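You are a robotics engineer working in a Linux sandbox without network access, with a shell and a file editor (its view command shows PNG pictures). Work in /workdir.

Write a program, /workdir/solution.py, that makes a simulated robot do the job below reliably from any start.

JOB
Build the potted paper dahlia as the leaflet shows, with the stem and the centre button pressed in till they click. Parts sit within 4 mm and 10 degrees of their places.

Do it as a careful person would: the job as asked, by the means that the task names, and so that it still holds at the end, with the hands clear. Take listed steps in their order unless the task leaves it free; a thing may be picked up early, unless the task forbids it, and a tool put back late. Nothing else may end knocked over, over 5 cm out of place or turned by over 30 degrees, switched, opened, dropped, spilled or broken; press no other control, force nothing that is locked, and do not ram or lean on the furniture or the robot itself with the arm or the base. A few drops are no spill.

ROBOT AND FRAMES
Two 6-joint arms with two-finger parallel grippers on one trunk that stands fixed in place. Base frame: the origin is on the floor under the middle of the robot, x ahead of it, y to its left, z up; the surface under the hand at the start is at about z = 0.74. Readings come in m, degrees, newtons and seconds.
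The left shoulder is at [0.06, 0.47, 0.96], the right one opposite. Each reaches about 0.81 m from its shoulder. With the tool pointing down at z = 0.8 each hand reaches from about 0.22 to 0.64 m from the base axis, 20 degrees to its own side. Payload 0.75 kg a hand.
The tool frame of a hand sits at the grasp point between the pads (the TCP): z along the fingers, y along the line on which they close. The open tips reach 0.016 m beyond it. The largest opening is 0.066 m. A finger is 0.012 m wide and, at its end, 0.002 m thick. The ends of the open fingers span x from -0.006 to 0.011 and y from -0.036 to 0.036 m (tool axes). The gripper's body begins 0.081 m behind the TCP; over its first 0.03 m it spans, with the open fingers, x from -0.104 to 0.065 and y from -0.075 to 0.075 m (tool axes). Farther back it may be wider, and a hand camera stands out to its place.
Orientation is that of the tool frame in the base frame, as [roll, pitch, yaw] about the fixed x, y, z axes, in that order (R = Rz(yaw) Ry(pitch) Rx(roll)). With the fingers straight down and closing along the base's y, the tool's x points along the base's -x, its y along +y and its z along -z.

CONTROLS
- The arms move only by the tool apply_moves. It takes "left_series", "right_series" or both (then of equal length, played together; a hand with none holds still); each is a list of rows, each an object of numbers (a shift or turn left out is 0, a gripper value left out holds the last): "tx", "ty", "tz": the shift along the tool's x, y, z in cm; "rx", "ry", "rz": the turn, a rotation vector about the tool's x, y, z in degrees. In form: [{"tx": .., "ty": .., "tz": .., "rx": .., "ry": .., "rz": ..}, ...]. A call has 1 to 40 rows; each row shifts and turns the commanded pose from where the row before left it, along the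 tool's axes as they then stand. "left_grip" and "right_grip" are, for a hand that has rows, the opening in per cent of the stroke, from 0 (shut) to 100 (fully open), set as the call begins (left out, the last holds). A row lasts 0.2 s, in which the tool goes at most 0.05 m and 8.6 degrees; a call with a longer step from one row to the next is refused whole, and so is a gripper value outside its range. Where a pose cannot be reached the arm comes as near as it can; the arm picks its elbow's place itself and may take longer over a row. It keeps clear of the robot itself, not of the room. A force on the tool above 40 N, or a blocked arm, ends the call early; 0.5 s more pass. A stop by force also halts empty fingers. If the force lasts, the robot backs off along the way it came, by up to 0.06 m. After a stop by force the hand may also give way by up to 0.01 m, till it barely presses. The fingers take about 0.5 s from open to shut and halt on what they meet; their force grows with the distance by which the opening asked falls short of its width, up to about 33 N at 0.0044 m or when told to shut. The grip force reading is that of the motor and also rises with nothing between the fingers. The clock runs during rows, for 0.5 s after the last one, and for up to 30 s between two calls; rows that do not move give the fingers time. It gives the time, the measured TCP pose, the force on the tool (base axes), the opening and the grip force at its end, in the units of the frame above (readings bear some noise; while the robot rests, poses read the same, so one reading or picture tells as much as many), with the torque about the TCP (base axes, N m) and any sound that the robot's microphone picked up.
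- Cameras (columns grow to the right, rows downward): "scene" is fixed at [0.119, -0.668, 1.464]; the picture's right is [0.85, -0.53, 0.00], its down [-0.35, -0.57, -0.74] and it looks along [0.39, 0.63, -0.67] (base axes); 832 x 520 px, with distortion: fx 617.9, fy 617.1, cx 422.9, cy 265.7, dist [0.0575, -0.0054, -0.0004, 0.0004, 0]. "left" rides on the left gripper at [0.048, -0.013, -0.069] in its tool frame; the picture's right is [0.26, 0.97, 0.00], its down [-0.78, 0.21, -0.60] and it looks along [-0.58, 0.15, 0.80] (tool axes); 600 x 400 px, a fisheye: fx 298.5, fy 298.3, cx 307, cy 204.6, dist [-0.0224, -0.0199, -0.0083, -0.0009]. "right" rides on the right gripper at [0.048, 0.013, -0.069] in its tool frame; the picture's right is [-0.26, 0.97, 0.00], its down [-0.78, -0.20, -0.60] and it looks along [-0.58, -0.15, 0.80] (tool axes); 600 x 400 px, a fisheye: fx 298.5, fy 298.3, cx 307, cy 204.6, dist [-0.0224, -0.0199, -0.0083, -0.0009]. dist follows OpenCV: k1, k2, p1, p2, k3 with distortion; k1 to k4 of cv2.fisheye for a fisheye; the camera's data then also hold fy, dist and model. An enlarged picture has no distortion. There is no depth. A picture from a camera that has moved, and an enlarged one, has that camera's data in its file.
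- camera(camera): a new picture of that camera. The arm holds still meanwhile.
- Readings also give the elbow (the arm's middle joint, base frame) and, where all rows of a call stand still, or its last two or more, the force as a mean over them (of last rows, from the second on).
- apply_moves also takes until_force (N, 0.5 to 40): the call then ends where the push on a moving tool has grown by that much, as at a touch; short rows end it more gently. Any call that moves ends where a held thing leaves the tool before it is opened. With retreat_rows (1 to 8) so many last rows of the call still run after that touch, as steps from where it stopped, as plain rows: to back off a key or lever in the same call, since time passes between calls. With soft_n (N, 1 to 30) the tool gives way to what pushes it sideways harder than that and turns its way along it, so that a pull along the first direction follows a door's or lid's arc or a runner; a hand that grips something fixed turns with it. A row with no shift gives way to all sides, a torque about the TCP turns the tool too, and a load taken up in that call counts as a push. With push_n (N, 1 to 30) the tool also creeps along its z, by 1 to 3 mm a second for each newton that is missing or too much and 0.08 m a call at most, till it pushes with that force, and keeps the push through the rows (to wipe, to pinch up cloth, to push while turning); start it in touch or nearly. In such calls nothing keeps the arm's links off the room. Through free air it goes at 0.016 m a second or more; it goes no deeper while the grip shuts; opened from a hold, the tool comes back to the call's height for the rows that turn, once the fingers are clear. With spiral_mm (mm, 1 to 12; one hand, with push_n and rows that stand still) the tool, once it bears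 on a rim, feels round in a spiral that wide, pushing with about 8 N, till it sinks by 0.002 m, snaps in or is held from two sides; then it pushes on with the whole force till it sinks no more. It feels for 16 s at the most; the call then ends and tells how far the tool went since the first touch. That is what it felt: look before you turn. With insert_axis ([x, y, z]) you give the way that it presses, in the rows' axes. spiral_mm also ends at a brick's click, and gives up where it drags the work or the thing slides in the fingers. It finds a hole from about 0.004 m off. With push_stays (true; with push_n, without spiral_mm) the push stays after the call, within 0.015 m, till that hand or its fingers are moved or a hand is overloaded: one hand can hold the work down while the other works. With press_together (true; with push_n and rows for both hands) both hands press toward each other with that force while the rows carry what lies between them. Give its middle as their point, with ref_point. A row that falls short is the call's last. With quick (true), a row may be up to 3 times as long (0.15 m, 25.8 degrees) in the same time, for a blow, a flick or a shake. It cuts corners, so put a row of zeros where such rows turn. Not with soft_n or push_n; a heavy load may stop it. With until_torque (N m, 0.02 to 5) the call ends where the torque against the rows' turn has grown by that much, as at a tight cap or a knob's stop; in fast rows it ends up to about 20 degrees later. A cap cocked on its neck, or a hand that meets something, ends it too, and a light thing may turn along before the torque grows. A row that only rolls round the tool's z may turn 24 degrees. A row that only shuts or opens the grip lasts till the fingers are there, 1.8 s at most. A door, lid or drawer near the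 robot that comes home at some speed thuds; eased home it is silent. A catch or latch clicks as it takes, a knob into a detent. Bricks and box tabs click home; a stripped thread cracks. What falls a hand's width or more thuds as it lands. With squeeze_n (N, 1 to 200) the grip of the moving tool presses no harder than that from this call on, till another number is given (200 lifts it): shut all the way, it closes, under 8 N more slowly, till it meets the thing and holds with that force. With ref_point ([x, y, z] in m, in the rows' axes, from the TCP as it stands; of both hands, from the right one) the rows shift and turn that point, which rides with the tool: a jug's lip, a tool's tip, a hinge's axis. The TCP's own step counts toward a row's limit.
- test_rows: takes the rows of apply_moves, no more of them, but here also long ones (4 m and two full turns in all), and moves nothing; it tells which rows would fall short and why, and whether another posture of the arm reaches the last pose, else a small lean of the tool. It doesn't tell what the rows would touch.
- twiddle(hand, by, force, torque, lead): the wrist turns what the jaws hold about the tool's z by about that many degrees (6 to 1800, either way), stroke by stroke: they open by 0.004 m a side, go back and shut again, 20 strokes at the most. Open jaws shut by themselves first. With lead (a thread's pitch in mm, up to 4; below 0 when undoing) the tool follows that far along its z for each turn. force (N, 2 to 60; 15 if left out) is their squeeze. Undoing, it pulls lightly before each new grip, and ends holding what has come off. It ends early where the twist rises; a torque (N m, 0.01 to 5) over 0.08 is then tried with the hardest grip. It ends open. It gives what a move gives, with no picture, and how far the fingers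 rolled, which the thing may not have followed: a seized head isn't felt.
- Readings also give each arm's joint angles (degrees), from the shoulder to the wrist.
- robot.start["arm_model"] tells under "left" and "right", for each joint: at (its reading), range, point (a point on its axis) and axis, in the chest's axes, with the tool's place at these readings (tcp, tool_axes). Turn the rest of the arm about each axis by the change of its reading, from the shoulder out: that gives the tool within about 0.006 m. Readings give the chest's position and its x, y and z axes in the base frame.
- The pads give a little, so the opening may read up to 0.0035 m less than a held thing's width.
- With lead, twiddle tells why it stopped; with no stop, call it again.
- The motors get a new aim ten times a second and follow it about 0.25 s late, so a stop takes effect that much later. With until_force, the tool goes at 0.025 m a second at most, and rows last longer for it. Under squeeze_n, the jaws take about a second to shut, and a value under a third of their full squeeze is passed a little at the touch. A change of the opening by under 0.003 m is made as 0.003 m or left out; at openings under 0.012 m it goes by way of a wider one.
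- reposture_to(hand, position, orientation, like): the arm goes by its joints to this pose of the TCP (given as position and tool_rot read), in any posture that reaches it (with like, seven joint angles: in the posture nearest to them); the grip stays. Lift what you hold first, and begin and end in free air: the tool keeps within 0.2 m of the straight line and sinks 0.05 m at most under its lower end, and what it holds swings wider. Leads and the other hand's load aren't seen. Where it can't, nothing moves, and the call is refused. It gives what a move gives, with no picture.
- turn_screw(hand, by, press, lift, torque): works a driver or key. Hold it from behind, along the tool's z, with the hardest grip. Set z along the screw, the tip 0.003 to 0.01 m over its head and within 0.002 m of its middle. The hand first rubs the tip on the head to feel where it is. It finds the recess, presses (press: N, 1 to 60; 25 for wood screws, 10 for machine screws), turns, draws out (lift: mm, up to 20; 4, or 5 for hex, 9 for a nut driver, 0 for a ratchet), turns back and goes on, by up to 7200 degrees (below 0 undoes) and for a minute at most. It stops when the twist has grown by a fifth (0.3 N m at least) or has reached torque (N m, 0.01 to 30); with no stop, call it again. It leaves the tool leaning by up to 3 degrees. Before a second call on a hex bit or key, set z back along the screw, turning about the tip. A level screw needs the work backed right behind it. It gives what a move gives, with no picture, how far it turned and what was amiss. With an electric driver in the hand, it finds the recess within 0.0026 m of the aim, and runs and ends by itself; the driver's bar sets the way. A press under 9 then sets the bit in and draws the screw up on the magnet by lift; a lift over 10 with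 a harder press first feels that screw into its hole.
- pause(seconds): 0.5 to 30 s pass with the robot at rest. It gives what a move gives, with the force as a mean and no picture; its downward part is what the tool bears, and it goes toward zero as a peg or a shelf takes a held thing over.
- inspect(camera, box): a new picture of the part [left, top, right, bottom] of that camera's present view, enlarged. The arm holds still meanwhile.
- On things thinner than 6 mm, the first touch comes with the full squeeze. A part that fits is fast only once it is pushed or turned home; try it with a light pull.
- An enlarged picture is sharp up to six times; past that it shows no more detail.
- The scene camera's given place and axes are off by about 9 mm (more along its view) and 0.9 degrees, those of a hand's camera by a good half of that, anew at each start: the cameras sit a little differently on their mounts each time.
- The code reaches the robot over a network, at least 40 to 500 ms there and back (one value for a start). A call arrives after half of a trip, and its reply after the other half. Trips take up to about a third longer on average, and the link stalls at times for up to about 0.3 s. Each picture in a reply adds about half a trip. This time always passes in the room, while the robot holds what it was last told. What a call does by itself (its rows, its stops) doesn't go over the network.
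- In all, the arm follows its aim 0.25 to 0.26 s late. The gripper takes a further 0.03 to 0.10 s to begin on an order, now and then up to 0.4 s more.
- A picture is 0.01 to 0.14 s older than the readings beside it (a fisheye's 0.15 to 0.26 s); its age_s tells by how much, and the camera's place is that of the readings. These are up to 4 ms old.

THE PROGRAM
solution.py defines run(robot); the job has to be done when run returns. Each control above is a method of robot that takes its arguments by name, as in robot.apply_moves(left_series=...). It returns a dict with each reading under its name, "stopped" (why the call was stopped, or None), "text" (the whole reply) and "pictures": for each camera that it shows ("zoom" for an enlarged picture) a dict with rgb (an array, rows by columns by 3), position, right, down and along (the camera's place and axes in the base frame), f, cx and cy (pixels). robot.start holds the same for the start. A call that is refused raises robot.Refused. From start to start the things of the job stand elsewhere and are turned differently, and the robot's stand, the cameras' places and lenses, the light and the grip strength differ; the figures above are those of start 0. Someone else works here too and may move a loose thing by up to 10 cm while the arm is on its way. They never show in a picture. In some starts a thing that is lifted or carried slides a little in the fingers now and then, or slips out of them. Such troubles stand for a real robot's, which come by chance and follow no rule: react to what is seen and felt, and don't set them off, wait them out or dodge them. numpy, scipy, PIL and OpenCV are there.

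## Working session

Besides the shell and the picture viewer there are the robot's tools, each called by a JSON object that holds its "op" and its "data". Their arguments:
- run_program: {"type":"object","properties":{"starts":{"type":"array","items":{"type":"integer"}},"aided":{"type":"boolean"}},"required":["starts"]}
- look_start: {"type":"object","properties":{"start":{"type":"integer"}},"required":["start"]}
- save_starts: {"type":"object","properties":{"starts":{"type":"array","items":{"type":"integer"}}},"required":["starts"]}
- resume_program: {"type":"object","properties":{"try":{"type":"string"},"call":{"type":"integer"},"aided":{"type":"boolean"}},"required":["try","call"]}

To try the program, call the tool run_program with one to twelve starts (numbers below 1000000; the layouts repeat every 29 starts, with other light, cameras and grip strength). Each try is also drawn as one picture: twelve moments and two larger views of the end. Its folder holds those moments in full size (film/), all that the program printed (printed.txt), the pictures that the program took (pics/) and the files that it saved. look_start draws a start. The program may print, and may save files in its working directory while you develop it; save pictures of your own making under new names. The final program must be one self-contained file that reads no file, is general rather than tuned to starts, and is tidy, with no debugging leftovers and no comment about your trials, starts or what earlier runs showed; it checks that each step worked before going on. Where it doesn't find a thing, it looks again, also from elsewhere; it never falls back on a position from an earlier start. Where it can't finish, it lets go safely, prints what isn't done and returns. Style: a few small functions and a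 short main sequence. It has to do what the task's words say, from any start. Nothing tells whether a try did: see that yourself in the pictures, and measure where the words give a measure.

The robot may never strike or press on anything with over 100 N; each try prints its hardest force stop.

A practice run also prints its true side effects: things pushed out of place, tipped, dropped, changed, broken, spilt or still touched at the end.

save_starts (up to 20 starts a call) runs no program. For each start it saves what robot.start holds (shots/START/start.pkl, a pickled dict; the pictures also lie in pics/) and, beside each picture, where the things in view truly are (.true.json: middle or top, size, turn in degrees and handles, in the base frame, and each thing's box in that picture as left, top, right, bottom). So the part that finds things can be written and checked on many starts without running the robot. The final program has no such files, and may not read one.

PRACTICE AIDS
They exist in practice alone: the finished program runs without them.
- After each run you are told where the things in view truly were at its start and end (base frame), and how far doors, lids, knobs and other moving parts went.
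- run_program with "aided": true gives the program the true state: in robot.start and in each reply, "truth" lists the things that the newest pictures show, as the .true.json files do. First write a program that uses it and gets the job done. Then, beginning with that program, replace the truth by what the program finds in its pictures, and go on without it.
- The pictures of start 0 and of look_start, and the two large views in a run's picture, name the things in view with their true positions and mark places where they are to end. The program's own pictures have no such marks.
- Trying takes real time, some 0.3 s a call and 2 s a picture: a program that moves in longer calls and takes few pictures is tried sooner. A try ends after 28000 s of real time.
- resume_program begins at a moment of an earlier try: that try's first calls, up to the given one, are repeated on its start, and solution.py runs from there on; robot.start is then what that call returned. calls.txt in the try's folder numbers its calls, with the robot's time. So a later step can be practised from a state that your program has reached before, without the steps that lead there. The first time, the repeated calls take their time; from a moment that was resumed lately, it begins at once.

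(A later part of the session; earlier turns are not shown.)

View /workdir/view/a.png

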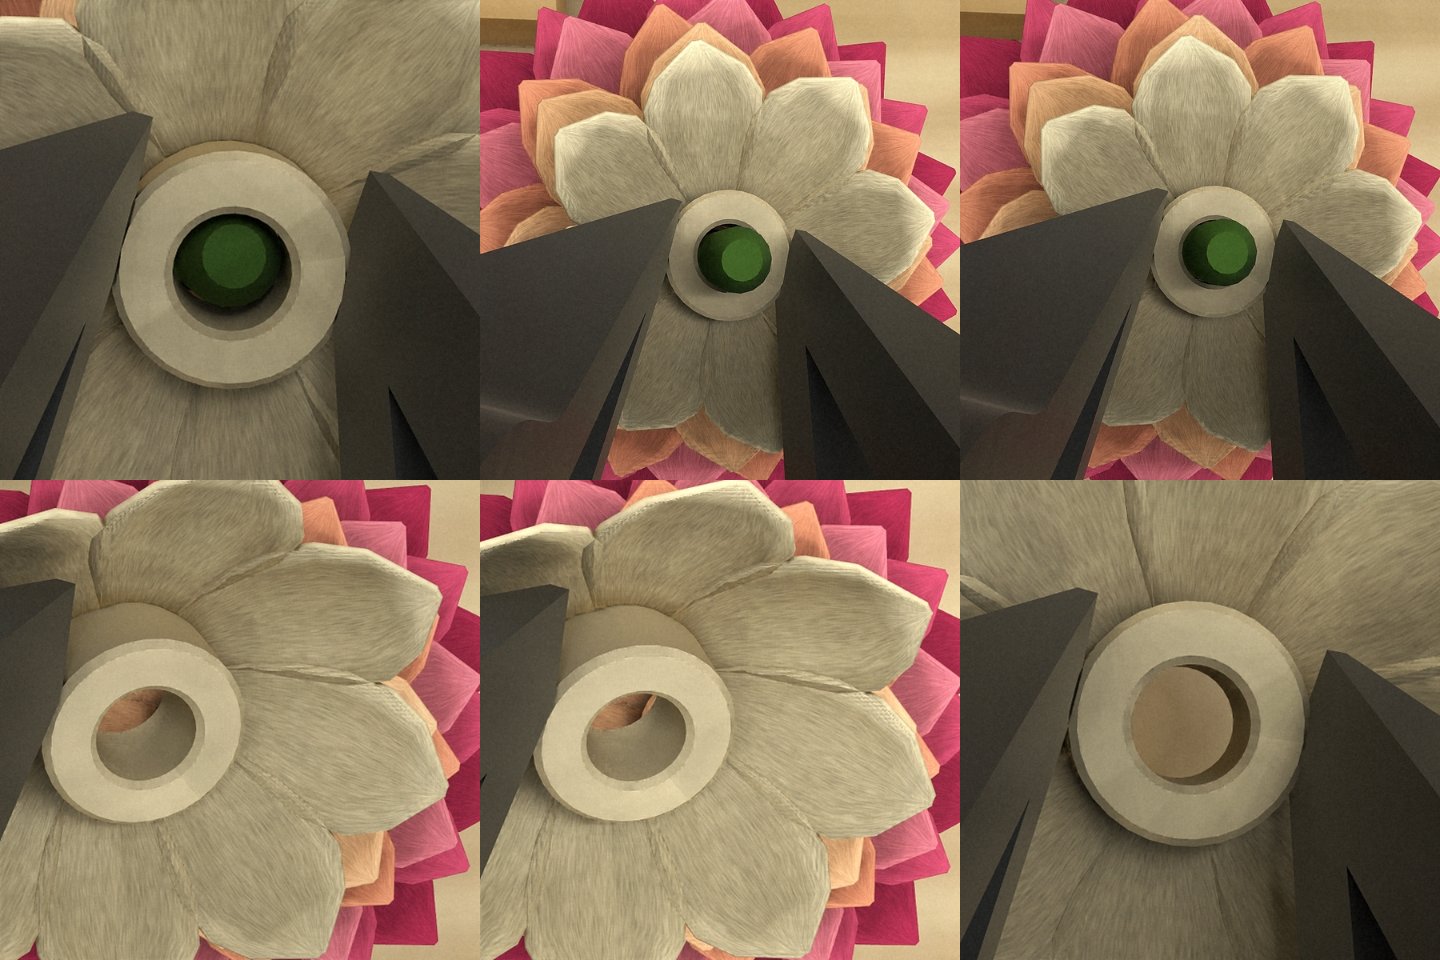

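```bash
cd /workdir; cmp solution.py final_045.py && echo same; wc -l src/*.py; cat src/80_steps.py
```

```text
same
   16 src/00_head.py
   34 src/05_kit.py
   99 src/10_geometry.py
   67 src/20_view.py
  148 src/30_find.py
  112 src/35_fine.py
   97 src/37_fallen.py
  200 src/40_arm.py
   70 src/50_calibrate.py
  101 src/60_plan.py
  272 src/70_bench.py
  454 src/80_steps.py
   52 src/90_main.py
 1722 total


# ---------------------------------------------------------------- the stem

STEM_GRIP = frame((-0.004, 0, 0.008))  # from the stem's axis to the fingertips
STEM_TILT, STEM_GRIP_HEIGHT, HOLDER_FLOOR = 64, 0.092, 0.008


def holds(arm, width):
    return -0.006 < arm.reading("finger_gap") - width < 0.003


def stem_stance(bench, point):
    low = np.vstack([bench.fixtures()[:-1], bench.flower(0)[:1], *map(footprint, bench.loose)])
    ways = [way for way in stances(bench.arms[:1], point, [STEM_TILT], low) if not skew_side(way, point)]
    if not ways:
        raise Mishap("the hand has no room for the stem")
    return ways[0]


def find_stem_top(arm, guess, enough):
    view = arm.zoom(guess, 0.03)
    found, shows = find_circles(view, guess, 0.016, (STEM_FLAT,), bright=True)
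    dbg_view('top', view, guess=guess, found=found, shows=shows, off=(found - guess) * 1000)
    if shows < enough:
        raise Mishap("the stem's top is not in its place")
    return found


def take_stem(bench):
    """Draws the stem from its holder; gives the arm that has it."""
    point = bench.holder + (HOLDER_FLOOR + STEM_GRIP_HEIGHT) * UP
    stance = stem_stance(bench, point)
    arm = stance.arm
    bench.go_above(arm, posed(stance, point) @ STEM_GRIP)
    arm.grip(FULL_OPENING)
    find_stem_top(arm, bench.holder + (HOLDER_FLOOR + STEM_LENGTH) * UP, 0.7)
    arm.lower(posed(stance, point + 0.03 * UP) @ STEM_GRIP)
    view = arm.look()
    ends, width, shows = trace_stem(view, point - 0.04 * UP, point + 0.04 * UP, 0.012)
    dbg_view('stem', view, ends=ends, width=width, shows=shows)
    if shows < 0.6:
        raise Mishap("the stem is not in its place")
    low, high = view.eye + (ends - view.eye) * 1.97 * STEM_RADIUS / width
    grasp = posed(stance, low + (high - low) * (point - low)[2] / (high - low)[2]) @ STEM_GRIP
    arm.lower(grasp)
    arm.grip(0.0, squeeze_n=200)
    if not holds(arm, 2 * STEM_RADIUS):
        raise Mishap("the fingers missed the stem")
    arm.origin = grasp
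    arm.lift(grasp, 0.1)
    return arm


def sight_stem(bench, arm, skew):
    """Looks at the held stem from one side. Gives the hole's place, the normal and the distance from there of the plane through
    the eye and the stem, and the pose of the holding hand, which sinks a little as it waits; None if they don't show."""
    watcher = bench.other(arm)
    azimuth = bearing(bench.pot - shoulder(watcher.hand)) + skew
    watcher.swing(at_travel(watcher, frame(bench.pot - 0.14 * heading(azimuth), hand_rotation(azimuth, 44))))
    view = watcher.zoom(bench.pot + 0.025 * UP, 0.05)
    hole, round_ = find_circles(view, bench.pot, 0.014, (POT_MOUTH,))
    ends, _, shows = trace_stem(view, hole + 0.034 * UP, hole + 0.074 * UP, 0.014)
    dbg_view('hole', view, hole=hole, round=round_, ends=ends, shows=shows, hand=arm.pose[:3, 3] * 1000, tip=apply(arm.pose, arm.focus) * 1000)
    normal = unit(np.cross(*(ends - view.eye)))
    return (hole, normal, normal @ (view.eye - hole), arm.pose) if round_ > 0.9 and shows > 0.5 else None


def measure_stem(bench, arm, hold):
    """The pose of the stem's foot in the hand, brought up to date by the other hand's camera; None if it doesn't show above the hole."""
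    watcher = bench.other(arm)
    dbg('before', arm.pose[:3, 3] * 1000, apply(arm.pose, arm.focus) * 1000)
    sights = [sight_stem(bench, arm, skew) for skew in np.array([30, -30]) * np.sign(watcher.aim[5] * SIDE[watcher.hand])]
    if not all(sights):
        return None
    bench.pot = np.mean([hole for hole, *_ in sights], axis=0)
    planes = np.array([np.r_[normal, -normal @ bench.pot - distance] @ hand @ hold for _, normal, distance, hand in sights])
    low, high = (np.r_[np.linalg.solve(planes[:, :2], -planes[:, 2:] @ (height, 1)), height] for height in (0.0, 0.05))
    dbg('hole', low * 1000, np.degrees(np.cross(UP, unit(high - low))), (sights[0][0] - sights[1][0]) * 1000)
    return hold @ frame(low, turn(np.degrees(np.cross(UP, unit(high - low)))))


def try_hole(arm, pose):
    """Lines the stem's foot up with the hole; tells whether it goes in at a light touch."""
    for _ in range(4):
        arm.lift(raised(pose, 0.01), 0.025)
        if apart(arm.lower(raised(pose, 0.0065)), (0, 0)) < 0.0011:
            break
        dbg('gate', arm.miss(raised(pose, 0.0065)) * 1000)
    entered = all(arm.lower(raised(pose, -depth), give=0.0035)[2] < 0.003 for depth in (0.0, 0.008))
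    dbg('entry', entered, arm.miss(pose) * 1000)
    return entered


def enter_hole(bench, arm):
    """Sets the held stem into the hole; gives the hand's pose for its foot in the hole's mouth."""
    hold = np.linalg.inv(frame(STEM_GRIP_HEIGHT * UP, hand_rotation(0, STEM_TILT)) @ STEM_GRIP)
    for _ in range(10):
        upright = about_z(stem_stance(bench, bench.pot + (STEM_GRIP_HEIGHT - STEM_DEPTH) * UP).azimuth)
        pose = frame(bench.pot, upright) @ np.linalg.inv(hold)
        bench.rest(bench.other(arm))
        arm.swing(raised(pose, 0.06))
        arm.focus = hold[:3, 3]
        arm.lower(raised(pose, 0.026))
        seen = measure_stem(bench, arm, hold)
        if seen is not None:
            arm.origin, hold, arm.focus = arm.origin @ hold @ np.linalg.inv(seen), seen, seen[:3, 3]
            pose = frame(bench.pot, upright) @ np.linalg.inv(hold)
            if try_hole(arm, pose):
                return pose
        arm.lift(pose, 0.08)
        if seen is None:
            bench.find_pot(bench.other(arm))
    raise Mishap("the stem does not enter the hole")


def plant_stem(bench):
    arm = take_stem(bench)
    pose, snaps = enter_hole(bench, arm), arm.snaps
    bench.planted, arm.origin = True, None
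    arm.lower(raised(pose, 0.005 - STEM_DEPTH))
    if arm.snaps == snaps:
        arm.press(pose[2, 3] - STEM_DEPTH - 0.007)
    bench.clicked = arm.snaps > snaps
    dbg('planted', bench.clicked, arm.miss(pose) * 1000)
    arm.release(FULL_OPENING)
    bench.rest(bench.other(arm))


def look_at_top(bench, stance):
    """Finds the planted stem's top with an empty hand, in the posture in which that hand is going to work there."""
    bench.go_above(stance.arm, posed(stance, bench.top))
    stance.arm.grip(0.04)
    bench.pot = np.r_[find_stem_top(stance.arm, bench.top, 1.05)[:2], PLASTER]
    return bench.top


def look_at_button(bench, stance):
    """The top of the button that sits on the stem."""
    bench.go_above(stance.arm, posed(stance, bench.top))
    stance.arm.grip(0.04)
    view = stance.arm.zoom(bench.top, 0.03)
    rim, shows = find_circles(view, bench.top + 0.004 * UP, 0.007, (PARTS["button"].hub,))
    dbg_view('cap', view, guess=bench.top, found=rim, shows=shows, off=(rim - bench.top) * 1000)
    if shows < 1.0:
        bench.built, bench.clicked, bench.handled, bench.offered = ORDER[:-1], True, "button", True
        raise Mishap("the button is not on the stem")
    return rim + 0.006 * UP


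def press_home(bench):
    """Presses on the stem or on the button from above, with the fingertips nearly shut, till it clicks."""
    for stance in stances(bench.arms, bench.top, THREADING_TILTS, bench.leaflet)[:9:3]:
        arm, snaps = stance.arm, stance.arm.snaps
        top = look_at_button(bench, stance) if bench.built else look_at_top(bench, stance)
        arm.grip(0.005 if bench.built else 0.002)
        arm.settle(posed(stance, top + 0.005 * UP))
        arm.lower(posed(stance, top + 0.001 * UP))
        arm.press(top[2] - 0.008)
        bench.clicked = arm.snaps > snaps
        dbg('pressed', bench.clicked, (arm.pose[:3, 3] - top) * 1000)
        arm.lift(arm.pose, TRAVEL - arm.pose[2, 3])
        if bench.clicked:
            return
    raise Mishap("there was no click")


# ---------------------------------------------------------------- the layers

HUB_AHEAD = 0.0025  # of the fingertips' lowest corner, so that it lies well on the pads
SQUEEZE = 6


def measure_hold(arm, part, hold):
    """The pose of a held part's top in the hand, brought up to date by a picture."""
    view = arm.zoom((arm.pose @ hold)[:3, 3], part.hub + 0.008)
    guess = view.hand @ hold
    top, shows = find_hub(view, part, guess[:3, 3], 0.005, 0.005)
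    foot, through = find_circles(view, top - (part.height - 0.0006) * guess[:3, 2], 0.0035, (BORE,), [top - 0.0006 * UP])
    dbg_view('hold', view, top=top, shows=shows, foot=foot, through=through, moved=(top - guess[:3, 3]) * 1000, at=apply(np.linalg.inv(view.hand), top) * 1000)
    if shows < 1.0:
        raise Mishap("a part is not held as it should be")
    lean = np.cross(guess[:3, 2], unit(top - foot)) if through > 1.25 else np.zeros(3)
    return np.linalg.inv(view.hand) @ frame(top, turn(np.degrees(lean)) @ guess[:3, :3])


def measure_turn(arm, part, hold):
    """The same for the part's turn."""
    if not part.tips:
        return hold
    view = arm.zoom((arm.pose @ hold)[:3, 3], 0.65 * part.length)
    held = view.hand @ hold
    off = turned_by(view, held[:3, 3], part, bearing(held[:3, 0]))
    dbg_view('petals', view, top=held[:3, 3], turn=bearing(held[:3, 0]), off=off)
    return hold @ frame(rotation=about_z(off))


def find_again(arm, thing):
    """The middle of a part's top, from just above it."""
    part = PARTS[thing.name]
    view = arm.zoom(thing.position, part.hub + 0.015)
    top, shows = find_hub(view, part, thing.position, 0.008, 0.004, thing.lean)
    dbg_view('hover', view, name=thing.name, top=top, shows=shows, off=(top - thing.position) * 1000)
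    if shows < (1.0 if askew(thing) else 1.3):
        raise Mishap(f"the {thing.name} is not in its place")
    return top


def opening_for(part):
    return 2.2 * part.hub + 0.006


def let_go(arm, part):
    """In the narrow cup of the cream ring the fingers would wedge if they opened as wide as elsewhere."""
    arm.release(2 * part.hub + (0.0045 if part is PARTS["cream ring"] else 0.01))


def grasp_hub(bench, thing, stance):
    """Shuts the fingers on a part's hub; gives the pose of its top in the hand, with x toward a tip."""
    arm, part, bench.handled = stance.arm, PARTS[thing.name], thing.name
    grasp = posed(stance, pinch_point(thing))
    bench.go_above(arm, grasp)
    arm.grip(opening_for(part) + 0.011 * apart(thing.lean[:, 2], (0, 0)))
    arm.lower(raised(grasp, 0.026), shake=True)
    if not lying(thing):
        thing = thing._replace(position=find_again(arm, thing))
        grasp = posed(stance, pinch_point(thing) - HUB_AHEAD * thing.lean @ heading(stance.azimuth))
    if part.rim > 0.015:  # in a narrow cup of petals the fingers get deeper when they are nearly shut
        arm.lower(raised(grasp, 0.003), shake=True)
        arm.grip(2 * part.hub + 0.0015)
    arm.lower(grasp, shake=True)
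    arm.grip(0.0, squeeze_n=SQUEEZE)
    dbg('gripped', arm.reading('finger_gap'), (arm.pose - grasp)[:3, 3] * 1000)
    if not (holds(arm, 2 * part.hub) or lying(thing) and holds(arm, part.height)):
        bench.misses.append((thing.position, arm.hand, stance.azimuth))
        raise Mishap(f"the fingers missed the {thing.name}")
    arm.origin = grasp
    return np.linalg.inv(arm.pose) @ frame(thing.position, thing.lean @ about_z(thing.turn))


def take(bench, thing, stance):
    """Takes a loose part and lifts it clear; gives the pose of its top in the hand."""
    arm, part, shift = stance.arm, PARTS[thing.name], bench.way_out(thing, bench.layers)
    hold = grasp_hub(bench, thing, stance)
    if shift.any():
        rise = 0.005 if under_deck(thing) else 0.025
        arm.lift(arm.origin, 0.6 * rise)
        arm.origin = frame(shift) @ arm.origin
        arm.step(raised(arm.origin, rise))
    if not askew(thing):
        arm.lift(arm.origin, 0.04)
        hold = measure_turn(arm, part, measure_hold(arm, part, hold))
    arm.lift(arm.origin, TRAVEL - arm.origin[2, 3])
    return hold


def put_down(bench, arm, pose):
    opening = arm.reading("finger_gap") + 0.0055
    bench.go_above(arm, pose)
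    arm.lower(pose)
    arm.release(opening)


def relocate(bench, thing, ways=None):
    """Moves a part to where it is handier; tells whether there is a way to do that."""
    part, plan = PARTS[thing.name], bench.better_place(thing, bench.ways_to(thing, TILTS, bench.layers) if ways is None else ways)
    if plan:
        taking, dropping, moved = plan
        dbg('=== relocate', thing.name, taking.arm.hand, *taking[2:4], taking.strain, moved.position, *dropping[2:4])
        hold = take(bench, thing, taking)
        pose = posed(dropping, pinch_point(moved))
        top, foot = apply(pose @ hold, [(0, 0, 0), -part.height * UP])
        pose = raised(pose, TABLE + part.hub * apart(top, foot) / part.height - min(top[2], foot[2]))
        put_down(bench, taking.arm, pose)
        moved = moved._replace(position=(pose @ hold)[:3, 3], turn=bearing((pose @ hold)[:3, 0]))
        bench.loose, bench.handled = [moved if t is thing else t for t in bench.loose], None
    return plan is not None


def lay_straight(bench, thing):
    """A sleeve that can't be stood up where it lies is shifted first."""
    if lying(thing):
        return any(relocate(bench, end) for end in both_ends(thing)) or relocate(bench, thing, bench.ways_to_shift(thing))
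    return relocate(bench, thing)


def take_stock(bench):
    """Surveys the table, and lays parts that have fallen askew in free places, the uppermost first."""
    for _ in range(6):
        bench.survey()
        if "large leaves" not in bench.built:
            bench.choose_turn()
        thing = max(filter(askew, bench.loose), key=lambda t: t.position[2] - PARTS[t.name].height, default=None)
        if thing is None:
            return
        if not lay_straight(bench, thing):
            break
    raise Mishap(f"the {thing.name} can't be laid straight")


def make_room(bench):
    """Moves parts that the flower would hem in; before the stem is planted, only those that it would make hard to get at."""
    for thing in bench.loose:
        if bench.hemmed_in(thing) and (bench.planted or bench.effort(thing, 0) > max(TIGHT, bench.effort(thing, None))):
            relocate(bench, thing)


def bring(bench, stance, part, hold):
    """Carries a held part above the stem, in that turn of the leaflet's which is nearest to the planned stance;
    gives the hand's pose for its foot level with the stem's tip."""
    planned = bearing((posed(stance, bench.pot) @ hold)[:3, 0])
    turns = bench.turn + part.turn + np.arange(0, 360, period(part)) if part.tips else planned + np.arange(-30, 31, 10)
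    top = bench.release_point(len(bench.built)) + (part.height - part.pinch) * UP
    scores = {right + off: strain(stance.arm, frame(top, about_z(right + off)) @ np.linalg.inv(hold), bench.leaflet, 0.4 * SLACK)
              + abs(wrap(right - planned)) / 60 + abs(off) / 3 for right in turns for off in (0, -2, 2, -4, 4)}
    dbg('turn', planned, min(scores, key=scores.get), min(scores.values()))
    if min(scores.values()) == np.inf:
        raise Mishap("the part lies turned too far in the fingers")
    pose = frame(bench.top + part.height * UP, about_z(min(scores, key=scores.get))) @ np.linalg.inv(hold)
    bench.go_above(stance.arm, pose)
    return pose


def is_on_stem(arm, part, hold, pose):
    """Whether a part that has taken the stem's tip slides on until the whole tip shows at the top of its bore."""
    for depth in part.height + np.array([0.0, 0.004]):
        if arm.lower(raised(pose, -depth), give=0.006)[2] > 0.0045:
            return False
        view = arm.zoom((arm.pose @ hold)[:3, 3], part.hub + 0.008)
        shows = find_circles(view, np.r_[(view.hand @ hold)[:2, 3], STEM_TOP], 0.002, (STEM_FLAT,), bright=True)[1]
        dbg_view('in', view, top=(view.hand @ hold)[:3, 3], shows=shows)
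        if not 1.0 < shows < 1.36:
            break
    return shows > 1.3


def enter_bore(bench, stance, part, hold):
    """Sets a held part on the stem's tip; gives the hand's pose for the part's foot level with the tip, and the hold."""
    arm, planned = stance.arm, hold
    pose, bench.offered = bring(bench, stance, part, hold), True
    for _ in range(4):
        arm.lower(raised(pose, 0.011))
        if part is PARTS["button"]:
            arm.grip(0.0, squeeze_n=200)
        hold = measure_turn(arm, part, measure_hold(arm, part, hold))
        arm.focus = apply(hold, -part.height * UP)
        if np.linalg.norm(turn_of(planned[:3, :3].T @ hold[:3, :3])) > 4:
            dbg('shifted', turn_of(planned[:3, :3].T @ hold[:3, :3]))
            arm.lift(pose, TRAVEL - pose[2, 3])
            pose, planned = bring(bench, stance, part, hold), hold
        pose = frame(bench.top - apply(pose, arm.focus)) @ pose
        arm.settle(raised(pose, 0.004))
        miss = arm.lower(raised(pose, -0.006), shake=True)
        dbg('entry', miss * 1000)
        if miss[2] < 0.0033 and (part is PARTS["button"] or is_on_stem(arm, part, hold, pose)):
            return pose, hold
        arm.lift(pose, 0.028)
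    raise Mishap("a part does not go on the stem")


def layer_turn(bench, arm, layer, lifted=0.0):
    """How far a layer is turned from the leaflet's turn."""
    part, top = PARTS[ORDER[layer]], np.r_[bench.pot[:2], seat_height(layer + 1) + lifted]
    view = arm.zoom(top, 0.6 * part.length)
    off = wrap(turned_by(view, top, part, bench.turn + part.turn), period(part))
    dbg_view('seated', view, top=top, name=ORDER[layer], turn=bench.turn + part.turn, off=off)
    return off


def twist(bench, arm, layer):
    """Lifts the layer that the hand holds on the stem a little, and sets it down again in the leaflet's turn."""
    start = arm.pose
    arm.lift(start, 0.005)
    off = np.clip(layer_turn(bench, arm, layer, (arm.pose - start)[2, 3]), -25, 25)
    for angle in np.linspace(0, off, 2 + int(abs(off) / 3))[1:]:
        end = frame(bench.pot, about_z(-angle)) @ frame(-bench.pot) @ start
        arm.step(raised(end, 0.005))
    arm.lower(raised(end, 0.002), shake=True)
    dbg('turned', arm.reading('finger_gap'), arm.miss(end) * 1000)


def regrip_stance(bench, arm, point, tilts):
    """A stance at the stem, best of this arm and with room to turn either way."""
    ways = stances(bench.arms, point, tilts, np.vstack([bench.fixtures(), *map(footprint, bench.loose)]))
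    roomy = [way for way in ways if sum((other.arm, other.tilt) == (way.arm, way.tilt) and abs(other.azimuth - way.azimuth) < 20 for other in ways) > 12]
    return min(roomy or ways, key=lambda way: way.strain + (way.arm is not arm), default=None)


def turn_layer(bench, arm, layer):
    """Takes the top layer by its hub again, from the side if it lies far below the stem's tip, and turns it right."""
    part, height = PARTS[ORDER[layer]], seat_height(layer) + PARTS[ORDER[layer]].pinch + 0.001
    deep = height < STEM_TOP - GUIDED - 0.005
    stance = regrip_stance(bench, arm, np.r_[bench.pot[:2], height], (55, 62) if deep else THREADING_TILTS)
    if stance is None:
        return
    if stance.arm is not arm:
        arm = stance.arm
        look_at_top(bench, regrip_stance(bench, arm, bench.top, TILTS) or stance)
    grasp = posed(stance, np.r_[bench.pot[:2], height] - (0 if deep else HUB_AHEAD) * heading(stance.azimuth))
    bench.go_above(arm, grasp)
    with suppress(Mishap):  # a layer that slips stays on the stem and is looked at again
        for deeper in (0.0, 0.002):
            arm.grip(opening_for(part) + 0.006 * deep)
            arm.lower(raised(grasp, -deeper), shake=True)
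            arm.grip(0.0, squeeze_n=2 * SQUEEZE)
            dbg('regrip', arm.hand, stance[2:4], arm.reading('finger_gap'), arm.miss(grasp) * 1000)
            if holds(arm, 2 * part.hub):
                twist(bench, arm, layer)
                break
    let_go(arm, part)


def check_turn(bench, stance):
    """The large leaves set the flower's turn for as long as they show; a top layer that is off is turned right."""
    layer, leaves = len(bench.built) - 1, ORDER.index("large leaves")
    for limit in (5, 5, 5, 6.5, 8) if layer >= leaves else ():
        stance.arm.grip(FULL_OPENING)
        if layer < ORDER.index("crimson ring"):
            bench.turn += layer_turn(bench, stance.arm, leaves)
        if layer == leaves or not PARTS[ORDER[layer]].tips or abs(layer_turn(bench, stance.arm, layer)) < limit:
            break
        if limit == 8:
            raise Mishap(f"the {ORDER[layer]} is not turned as the leaflet shows")
        turn_layer(bench, stance.arm, layer)
        look_at_top(bench, stance)


def thread(bench, thing, taking, putting):
    """Puts a part on the stem as the next layer."""
    arm, part = taking.arm, PARTS[thing.name]
    dbg('=== thread', thing.name, arm.hand, *taking[2:4], *putting[2:4], taking.strain, putting.strain)
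    look_at_top(bench, putting)
    check_turn(bench, putting)
    pose, hold = enter_bore(bench, putting, part, take(bench, thing, taking))
    if thing.name == "button" and np.linalg.norm((measure_hold(arm, part, hold) - hold)[:3, 3]) > 0.003:
        raise Mishap("the button has given way in the fingers")
    snaps, depth = arm.snaps, STEM_TOP + part.pinch - bench.release_point(len(bench.built))[2]
    bench.count_in(thing.name)
    bench.loose, arm.origin = [t for t in bench.loose if t is not thing], None
    if thing.name == "button":
        arm.press(pose[2, 3] - 0.014)
        bench.clicked = arm.snaps > snaps
    else:
        arm.lower(raised(pose, -depth))
    dbg('release', bench.clicked, wrap(bearing((arm.pose @ hold)[:3, 0]) - bench.turn - part.turn, period(part)) if part.tips else 0, arm.miss(raised(pose, -depth)) * 1000)
    let_go(arm, part)


def add_layer(bench):
    thing, route = bench.next_part()
    if route:
        thread(bench, thing, *route[1:])
    elif not relocate(bench, thing):
        raise Mishap(f"there is no way to the {thing.name}")
```

```bash
cd /workdir; cat src/90_main.py src/70_bench.py src/05_kit.py
```

```text
# ---------------------------------------------------------------- the job

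MISHAPS = 12  # how many are put up with


def clear_hands(bench):
    """Puts back whatever a hand still holds and takes both hands out of the way."""
    for arm in sorted(bench.arms, key=lambda arm: arm.pose[2, 3]):
        arm.reset(arm.joints)
        arm.focus = np.zeros(3)
        if arm.origin is not None and arm.reading("finger_gap") > 0.004:
            arm.lift(arm.pose, TRAVEL - arm.pose[2, 3])
            put_down(bench, arm, arm.origin)
        elif arm.origin is not None or arm.pose[2, 3] < TRAVEL - 0.012:
            arm.release(arm.reading("finger_gap") + 0.006)
    for arm in bench.arms:
        bench.rest(arm)


def build(bench):
    """Carries on from whatever is done already."""
    take_stock(bench)
    dbg_state(bench, 'surveyed')
    if not bench.planted:
        make_room(bench)
        plant_stem(bench)
        dbg_state(bench, 'planted')
    if not bench.clicked:
        press_home(bench)
    make_room(bench)
    while bench.built != ORDER:
        add_layer(bench)
        dbg_state(bench, str(len(bench.built)))
    if not bench.clicked:
        press_home(bench)


def run(robot):
    bench = Bench(robot)
    for attempt in range(MISHAPS + 2):
        try:
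            clear_hands(bench)
            if bench.finished or attempt >= MISHAPS:
                break
            build(bench)
        except (Mishap, robot.Refused, ValueError) as mishap:  # the last comes from a picture with nothing in it to fit
            print(f"Starting over, because {mishap}.")
            dbg('MISHAP', mishap)
    missing = ["the stem"] * (not bench.planted) + ORDER[len(bench.built):] + ["the last click"] * (not bench.clicked)
    print("The dahlia is built." if bench.finished else f"Not done: {', '.join(missing)}.")


# ---------------------------------------------------------------- what is where, and which way to take it

# x, y (to the hand's own side), z, skew and tilt of the poses from which the table is surveyed
LOOKOUTS = [(0.30, 0.14, 1.03, -20, 26), (0.38, 0.30, 1.06, -55, 42), (0.55, 0.28, 1.03, -25, 32), (0.45, 0.08, 1.04, -45, 40),
            (0.32, 0.12, 1.03, 60, 24), (0.36, 0.02, 1.06, 25, 44), (0.53, 0.12, 1.03, 50, 30), (0.48, 0.28, 1.03, 20, 40),
            (0.28, 0.28, 1.03, 35, 35)]
THREADING_TILTS = (30, 35, 26, 40, 21)
TILTS = (*THREADING_TILTS, 44, 14)
SIDEWAYS_TILTS = (-47, -53, -60, -70)
GUIDED = 0.085  # how far a hand can go down the stem before its camera comes near the top


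def perch(arm, x, y, z, skew, tilt):
    point = np.array([x, -SIDE[arm.hand] * y, z])
    return frame(point, hand_rotation(bearing(point - shoulder(arm.hand)) - SIDE[arm.hand] * skew, tilt))


def resting(arm):
    return perch(arm, 0.25, 0.42, 1.05, -25 if arm.aim[5] > 0 else 25, 20)


class Bench:
    """The robot's arms and all that is known of the table."""

    def __init__(self, robot):
        self.arms = [Arm(robot, hand) for hand in SIDE]
        self.loose, self.built, self.views = [], [], []
        self.misses = []  # place, hand and azimuth of each grasp that failed
        self.pot = self.holder = self.leaflet = self.table = self.turn = None
        self.planted = self.clicked = False
        self.handled, self.offered = None, False  # the name of the part that was taken last, and whether it has got to the stem
        for arm in self.arms:
            arm.reset(arm.reach(resting(arm)))

    def rest(self, arm):
        if apart(arm.pose[:3, 3], resting(arm)[:3, 3]) > 0.03:
            if arm.pose[2, 3] < TRAVEL - 0.012:
                arm.lift(arm.pose, TRAVEL - arm.pose[2, 3])
            arm.swing(resting(arm))

    def go_above(self, arm, pose):
        self.rest(self.other(arm))
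        arm.swing(at_travel(arm, pose))

    def find_pot(self, arm):
        """Looks for the pot with one hand."""
        seen = []
        for lookout in (LOOKOUTS[0], LOOKOUTS[4], LOOKOUTS[8]):
            arm.swing(perch(arm, *lookout))
            seen += sightings(arm.look())
        self.pot = next((thing.position for thing in gather(seen) if thing.name == "pot"), self.pot)

    def other(self, arm):
        return self.arms[arm is self.arms[0]]

    def survey(self):
        """Looks at the table from all sides and finds everything anew; the first time it also calibrates the arms."""
        shots = []
        for arm in self.arms:
            self.rest(self.other(arm))
            arm.grip(FULL_OPENING)
            for lookout in LOOKOUTS:
                arm.swing(perch(arm, *lookout))
                shots.append((arm, arm.shoot()))
            self.rest(arm)
        if not self.views:
            calibrate(self.arms, shots)
        self.views = [arm.view_of(picture) for arm, picture in shots]
        dbg_views('survey', self.views)
        things = [thing for thing in gather([s for view in self.views for s in sightings(view)]) if thing.votes > 2]
        if self.leaflet is None:
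            self.leaflet, self.table = leaflet_columns(self.views), table_outline(self.views)
        if self.planted and self.stack < STEM_TOP - 0.03:
            stem = find_upright_stem(self.views, self.pot, 0.16, [max(self.stack, STEM_TOP - 0.06) + 0.004, STEM_TOP - 0.004])
            self.pot = self.pot if stem is None else np.r_[stem[1, :2], PLASTER]
        elif not self.planted:
            self.pot = next((thing.position for thing in things if thing.name == "pot"), None)
            stem = find_upright_stem(self.views, np.array([0.5, 0.05]), 0.4, TABLE + np.array([0.07, 0.12, 0.17, 0.21]))
            self.holder = None if stem is None else np.r_[stem[1, :2], TABLE]
        dbg('survey', self.pot, self.holder, *[f'\n   {t.name} {t.position * 1000} {t.turn:.0f} {t.votes}' for t in things])
        if self.holder is None or self.pot is None:
            raise Mishap("the stem or the pot is not to be seen")
        self.find_parts(things)

    def find_parts(self, things):
        """Lists the parts that are still wanted. One that shows badly, or may have fallen, is sought by its hub."""
        if any([t.name] == self.built[-1:] != ["sleeve"] and leaning(self.views, t.name, t.position) for t in things):
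            self.built = self.built[:-1]  # the top layer has come off again
        wanted, self.loose = ORDER[len(self.built):], []
        seen = [thing for name in set(wanted) for thing in [t for t in things if t.name == name][:wanted.count(name)]]
        for thing in seen:
            if thing.name == "sleeve":
                thing = toppled(self.views, thing) or thing
            elif thing.name == self.handled:
                thing = leaning(self.views, thing.name, thing.position)
            if thing and all(apart(middle_of(thing), middle_of(other)) > 0.008 for other in self.loose):
                self.loose.append(thing)
        hubs = self.stray_hubs() if self.lost else []
        for misfit, name, index in sorted((tone_misfit(self.views, hub, name), name, index) for name in set(self.lost) for index, hub in enumerate(hubs)):
            if misfit < 0.25 and name in self.lost and all(np.linalg.norm(t.position - hubs[index]) > 0.008 for t in self.loose):
                self.loose.extend(filter(None, [leaning(self.views, name, hubs[index])]))
        self.loose.extend(t for t in seen if t.name in self.lost and t.name != "sleeve")
        if self.offered and self.handled in self.lost and self.shows_on_top(self.handled):
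            self.count_in(self.handled)
        dbg('parts', 'lost', self.lost, 'built', len(self.built), [(t.name, t.position * 1000, turn_of(t.lean)) for t in self.loose if askew(t)])
        self.offered = False

    def stray_hubs(self):
        """Round things on the table and on the flower, apart from the holes of the pot and the holder."""
        hubs = round_things(self.views, np.array([0.45, 0.06]), 0.4, TABLE + np.arange(0.009, 0.05, 0.005))
        hubs += round_things(self.views, self.pot, 0.11, np.arange(SOIL + 0.004, self.stack + 0.04, 0.005))
        if "felt disc" in self.lost:
            hubs += round_things(self.views, np.array([0.45, 0.06]), 0.4, [TABLE + PARTS["felt disc"].height], [PARTS["felt disc"].hub])
        return [hub for hub in hubs if apart(hub, np.array([self.pot, self.holder])).min() > 0.01 and self.inside(hub) > -0.005]

    def shows_on_top(self, name):
        """Whether a part's hub shows where the next layer belongs, by its colour and, unless it is domed, by its outline."""
        views = looking_down(self.views, self.seat)
        outlined = (agreed_circles(views, self.seat + rise * UP, (PARTS[name].hub,), LEVEL)[1] > 0.45 for rise in (-0.002, 0.0, 0.002))
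        return tone_misfit(views, self.seat, name) < 0.35 and (name == "button" or any(outlined))

    def count_in(self, name):
        self.built, self.handled, self.offered = [*self.built, name], None, False
        self.clicked = self.clicked and name != "button"

    @property
    def lost(self):
        return list((Counter(ORDER[len(self.built):]) - Counter(thing.name for thing in self.loose)).elements())

    @property
    def seat(self):
        """Where the next layer's top belongs."""
        return np.r_[self.pot[:2], self.stack + PARTS[ORDER[len(self.built)]].height]

    @property
    def top(self):
        return np.r_[self.pot[:2], STEM_TOP]

    @property
    def stack(self):
        return seat_height(len(self.built))

    def fixtures(self):
        stem = [] if self.planted else [[*self.holder[:2], 0.008, TABLE + 0.23]]
        return np.vstack([self.leaflet, [*self.holder[:2], 0.04, TABLE + 0.037], *stem])

    def flower(self, layers):
        """The pot and the stem with so many layers, as upright columns."""
        columns, top = [[*self.pot[:2], 0.046, TABLE + 0.05], [*self.pot[:2], 0.008, STEM_TOP]], SOIL
        for name in ORDER[:layers]:
            top += PARTS[name].height
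            columns.extend(footprint(Thing(name, np.r_[self.pot[:2], top], self.turn + PARTS[name].turn, 0)))
        return np.array(columns)

    @property
    def finished(self):
        return self.clicked and self.built == ORDER

    @property
    def layers(self):
        return len(self.built) if self.planted else None

    def obstacles(self, thing, layers):
        """All but this part that stands about with so many layers on the stem, or with the stem still in its holder."""
        others = [footprint(t) for t in self.loose if t.name in ORDER[layers:] and apart(middle_of(t), middle_of(thing)) > 0.001]
        if layers is None:
            return np.vstack([self.fixtures(), self.flower(0)[:1], *others])
        return np.vstack([self.fixtures()[:len(self.leaflet) + 1], self.flower(layers), *others])

    def ways_to(self, thing, tilts, layers):
        """Stances to take a loose part, if possible unlike those in which the fingers have missed it."""
        ways = stances(self.arms, pinch_point(thing), SIDEWAYS_TILTS if lying(thing) else tilts, self.obstacles(thing, layers), thing.lean)
        misses = [(hand, azimuth) for place, hand, azimuth in self.misses if apart(place, thing.position) < 0.01]
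        return [way for way in ways if all(way.arm.hand != hand or abs(wrap(way.azimuth - azimuth)) > 14 for hand, azimuth in misses)] or ways

    def ways_to_shift(self, thing):
        """Stances to take a lying sleeve without standing it up, best by its flanks or by its ends."""
        ways = stances(self.arms, pinch_point(thing), (*TILTS, 1), self.obstacles(thing, self.layers))
        ways = [way._replace(strain=way.strain + abs(wrap(way.azimuth - bearing(thing.lean[:, 2]), 90)) / 12) for way in ways]
        return sorted(ways, key=lambda way: way.strain)

    def way_out(self, thing, layers):
        """The shift that gets a part out from under the robot's deck or the flower."""
        if under_deck(thing):
            return (under_deck(thing) + 0.006) * heading(0)
        outward, flower = heading(bearing(thing.position - self.pot)), self.flower(layers or 0)[2:]
        shift = np.zeros(3)
        while overlap(footprint(thing._replace(position=thing.position + shift)), flower[flower[:, 3] > thing.position[2]], 0.003):
            shift = shift + 0.005 * outward
        return shift

    def release_point(self, layer):
        """Where the fingertips let go of a layer."""
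        return np.r_[self.pot[:2], max(seat_height(layer) + PARTS[ORDER[layer]].pinch + 0.004, STEM_TOP - GUIDED)]

    def route(self, thing, layer):
        """The best pair of stances to take a part and to thread it as that layer, turned as the leaflet shows; None if there is none."""
        if askew(thing) or self.way_out(thing, layer).any():
            return None
        part, point = PARTS[thing.name], self.release_point(layer)
        puts = stances(self.arms, point, THREADING_TILTS, self.leaflet)
        routes = []
        for take in self.ways_to(thing, THREADING_TILTS, layer):
            for put in puts:
                off = wrap(thing.turn + put.azimuth - take.azimuth - self.turn - part.turn, period(part)) if part.tips else 0.0
                if put.arm is take.arm and put.tilt == take.tilt and abs(off) < 1.6 and take.strain + put.strain < TIGHT:
                    roll = skew_side(take, thing.position) != skew_side(put, point)
                    routes.append((take.strain + put.strain + 1.5 * roll, take, put))
        return min(routes, key=lambda route: route[0], default=None)

    def next_part(self):
        """The loose part that goes on next, with its route."""
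        layer = len(self.built)
        choices = [(thing, self.route(thing, layer)) for thing in self.loose if thing.name == ORDER[layer]]
        if not choices:
            raise Mishap(f"the {ORDER[layer]} is not to be seen")
        return min(choices, key=lambda choice: choice[1][0] if choice[1] else np.inf)

    def choose_turn(self):
        """Turns the flower so that both pairs of leaves are easy to put on, and else as the leaflet does."""
        scores = {}
        for self.turn in range(0, 180, 15):
            routes = [self.route(thing, ORDER.index(thing.name)) for thing in self.loose if PARTS[thing.name].tips == 2]
            scores[self.turn] = sum(route[0] if route else 10.0 for route in routes) + abs(self.turn - 90) / 200
        self.turn = min(scores, key=scores.get)

    def hemmed_in(self, thing):
        """Whether the growing flower would leave the hands no room at a part."""
        layer = last_layer(thing.name)
        return self.way_out(thing, layer).any() or self.effort(thing, layer) >= TIGHT

    def effort(self, thing, layers):
        return min((way.strain for way in self.ways_to(thing, TILTS, layers)), default=np.inf)

    def inside(self, spot):
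        """How far a spot is from the table's edge."""
        return cv2.pointPolygonTest(self.table, spot[:2].tolist(), True)

    def has_room(self, spot, radius, obstacles):
        return self.inside(spot) > max(0.7 * radius, 0.03) and not overlap(np.array([[*spot[:2], radius]]), obstacles, 0.012)

    def free_spots(self, thing, arm):
        """Places on the table for a part's top, best first: near to where it is and to the arms, and not too near to the pot."""
        part, obstacles = PARTS[thing.name], self.obstacles(thing, self.layers)
        threaders = [put.arm for put in stances(self.arms, self.release_point(last_layer(thing.name)), THREADING_TILTS, self.leaflet)[:1]]
        spots = np.array(list(product(np.arange(0.235, 0.6, 0.025), np.arange(-0.3, 0.41, 0.025), [TABLE + part.height])))
        costs = apart(spots, thing.position) + 3 * np.maximum(0.19 - apart(spots, self.pot), 0)
        costs += sum(5 * np.maximum(apart(spots, shoulder(each.hand)) - 0.57, 0) for each in [arm, *threaders])
        return [spot for spot in spots[np.argsort(costs)] if self.has_room(spot, max(part.width / 2, 0.016), obstacles)]

    def better_place(self, thing, ways):
        """One of these stances to take a part, one to put it down where it is handier, and the part as it lies there; None if there are none."""
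        obstacles, takes = self.obstacles(thing, self.layers), {(way.arm, way.tilt): way for way in ways[::-1]}
        for take in sorted(takes.values(), key=lambda way: way.strain)[:3]:
            shifted = lying(thing) and take.tilt > 0
            for spot in self.free_spots(thing, take.arm)[:25]:
                tilts = take.tilt + np.array([0] if take.tilt > 0 else [0, 10, 18])
                drops = stances([take.arm], pinch_point(Thing(thing.name, spot, 0.0)), tilts, obstacles)
                for drop in drops[:24:4] if shifted or PARTS[thing.name].tips == 2 else drops[:1]:
                    swung = drop.azimuth - take.azimuth
                    moved = Thing(thing.name, spot, thing.turn + swung, 0, about_z(swung) @ thing.lean @ about_z(-swung) if shifted else LEVEL)
                    if drop.strain < TIGHT and not overlap(footprint(moved), obstacles, 0.008) and self.handy(moved):
                        return take, drop, moved
        return None

    def handy(self, thing):
        """Whether a part has a route to the stem, or if it lies on its side, whether it can be stood up."""
        if lying(thing):
            return any(way.strain < 0.5 * TIGHT for end in both_ends(thing) for way in self.ways_to(end, TILTS, self.layers))
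        return self.route(thing, last_layer(thing.name)) is not None
# ---------------------------------------------------------------- the kit

TABLE = 0.74
PLASTER, SOIL = TABLE + 0.047, TABLE + 0.049  # the top of the pot's filling, and where the first layer rests
STEM_RADIUS, STEM_FLAT, STEM_LENGTH, STEM_DEPTH = 0.00395, 0.00243, 0.221, 0.0315
STEM_TOP = PLASTER + STEM_LENGTH - STEM_DEPTH
BORE, BORE_MOUTH, POT_MOUTH = 0.0044, 0.005, 0.0059  # radii

# length, width: outline seen from above; rim: its height; hub: radius; pinch: height to grip at;
# tips: how many leaves or petals; turn: of a tip against the large leaves, as in the leaflet
Part = namedtuple("Part", "colour length width rim hub height pinch tips turn", defaults=(0, 0.0))
PARTS = {
    "pot": Part("white", 0.080, 0.080, 0.047, POT_MOUTH, 0.047, 0.0),
    "felt disc": Part("grey", 0.054, 0.054, 0.0055, 0.0268, 0.011, 0.002),
    "sleeve": Part("green", 0.012, 0.013, 0.010, 0.007, 0.020, 0.007),
    "large leaves": Part("green", 0.152, 0.039, 0.007, 0.008, 0.012, 0.004, 2, 0.0),
    "small leaves": Part("green", 0.109, 0.029, 0.007, 0.008, 0.012, 0.004, 2, 90.0),
    "calyx": Part("green", 0.044, 0.046, 0.007, 0.009, 0.012, 0.004, 5, 0.0),
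    "crimson ring": Part("pink", 0.121, 0.120, 0.009, 0.009, 0.010, 0.002, 12, 0.0),
    "dark pink ring": Part("pink", 0.106, 0.104, 0.011, 0.009, 0.010, 0.0025, 12, 15.0),
    "rose pink ring": Part("pink", 0.092, 0.088, 0.014, 0.009, 0.010, 0.003, 10, 0.0),
    "coral ring": Part("coral", 0.078, 0.076, 0.015, 0.009, 0.010, 0.003, 10, 18.0),
    "peach ring": Part("peach", 0.064, 0.062, 0.016, 0.009, 0.010, 0.0035, 8, 0.0),
    "cream ring": Part("cream", 0.050, 0.048, 0.016, 0.009, 0.010, 0.004, 8, 22.5),
    "stamen ring": Part("yellow", 0.022, 0.025, 0.007, 0.0109, 0.009, 0.0015),
    "button": Part("brown", 0.015, 0.016, 0.009, 0.009, 0.018, 0.006),
}
ORDER = ["felt disc", "sleeve", "large leaves", "sleeve", "small leaves", "sleeve", "calyx", "crimson ring", "dark pink ring",
         "rose pink ring", "coral ring", "peach ring", "cream ring", "stamen ring", "button"]
# the hubs' tones relative to the table's
TONES = {"felt disc": (0.0, -0.11, -0.9), "crimson ring": (1.0, -0.72, -1.2), "dark pink ring": (0.7, -0.58, -0.63),
         "rose pink ring": (0.38, -0.38, -0.27), "coral ring": (0.25, -0.05, -0.1), "peach ring": (0.06, -0.04, 0.12),
         "cream ring": (-0.06, -0.1, 0.1), "stamen ring": (0.07, 1.17, 0.0), "button": (0.22, 0.08, -0.8),
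         **{name: (-0.3, 0.28, -0.4) for name, part in PARTS.items() if part.colour == "green"}}
```

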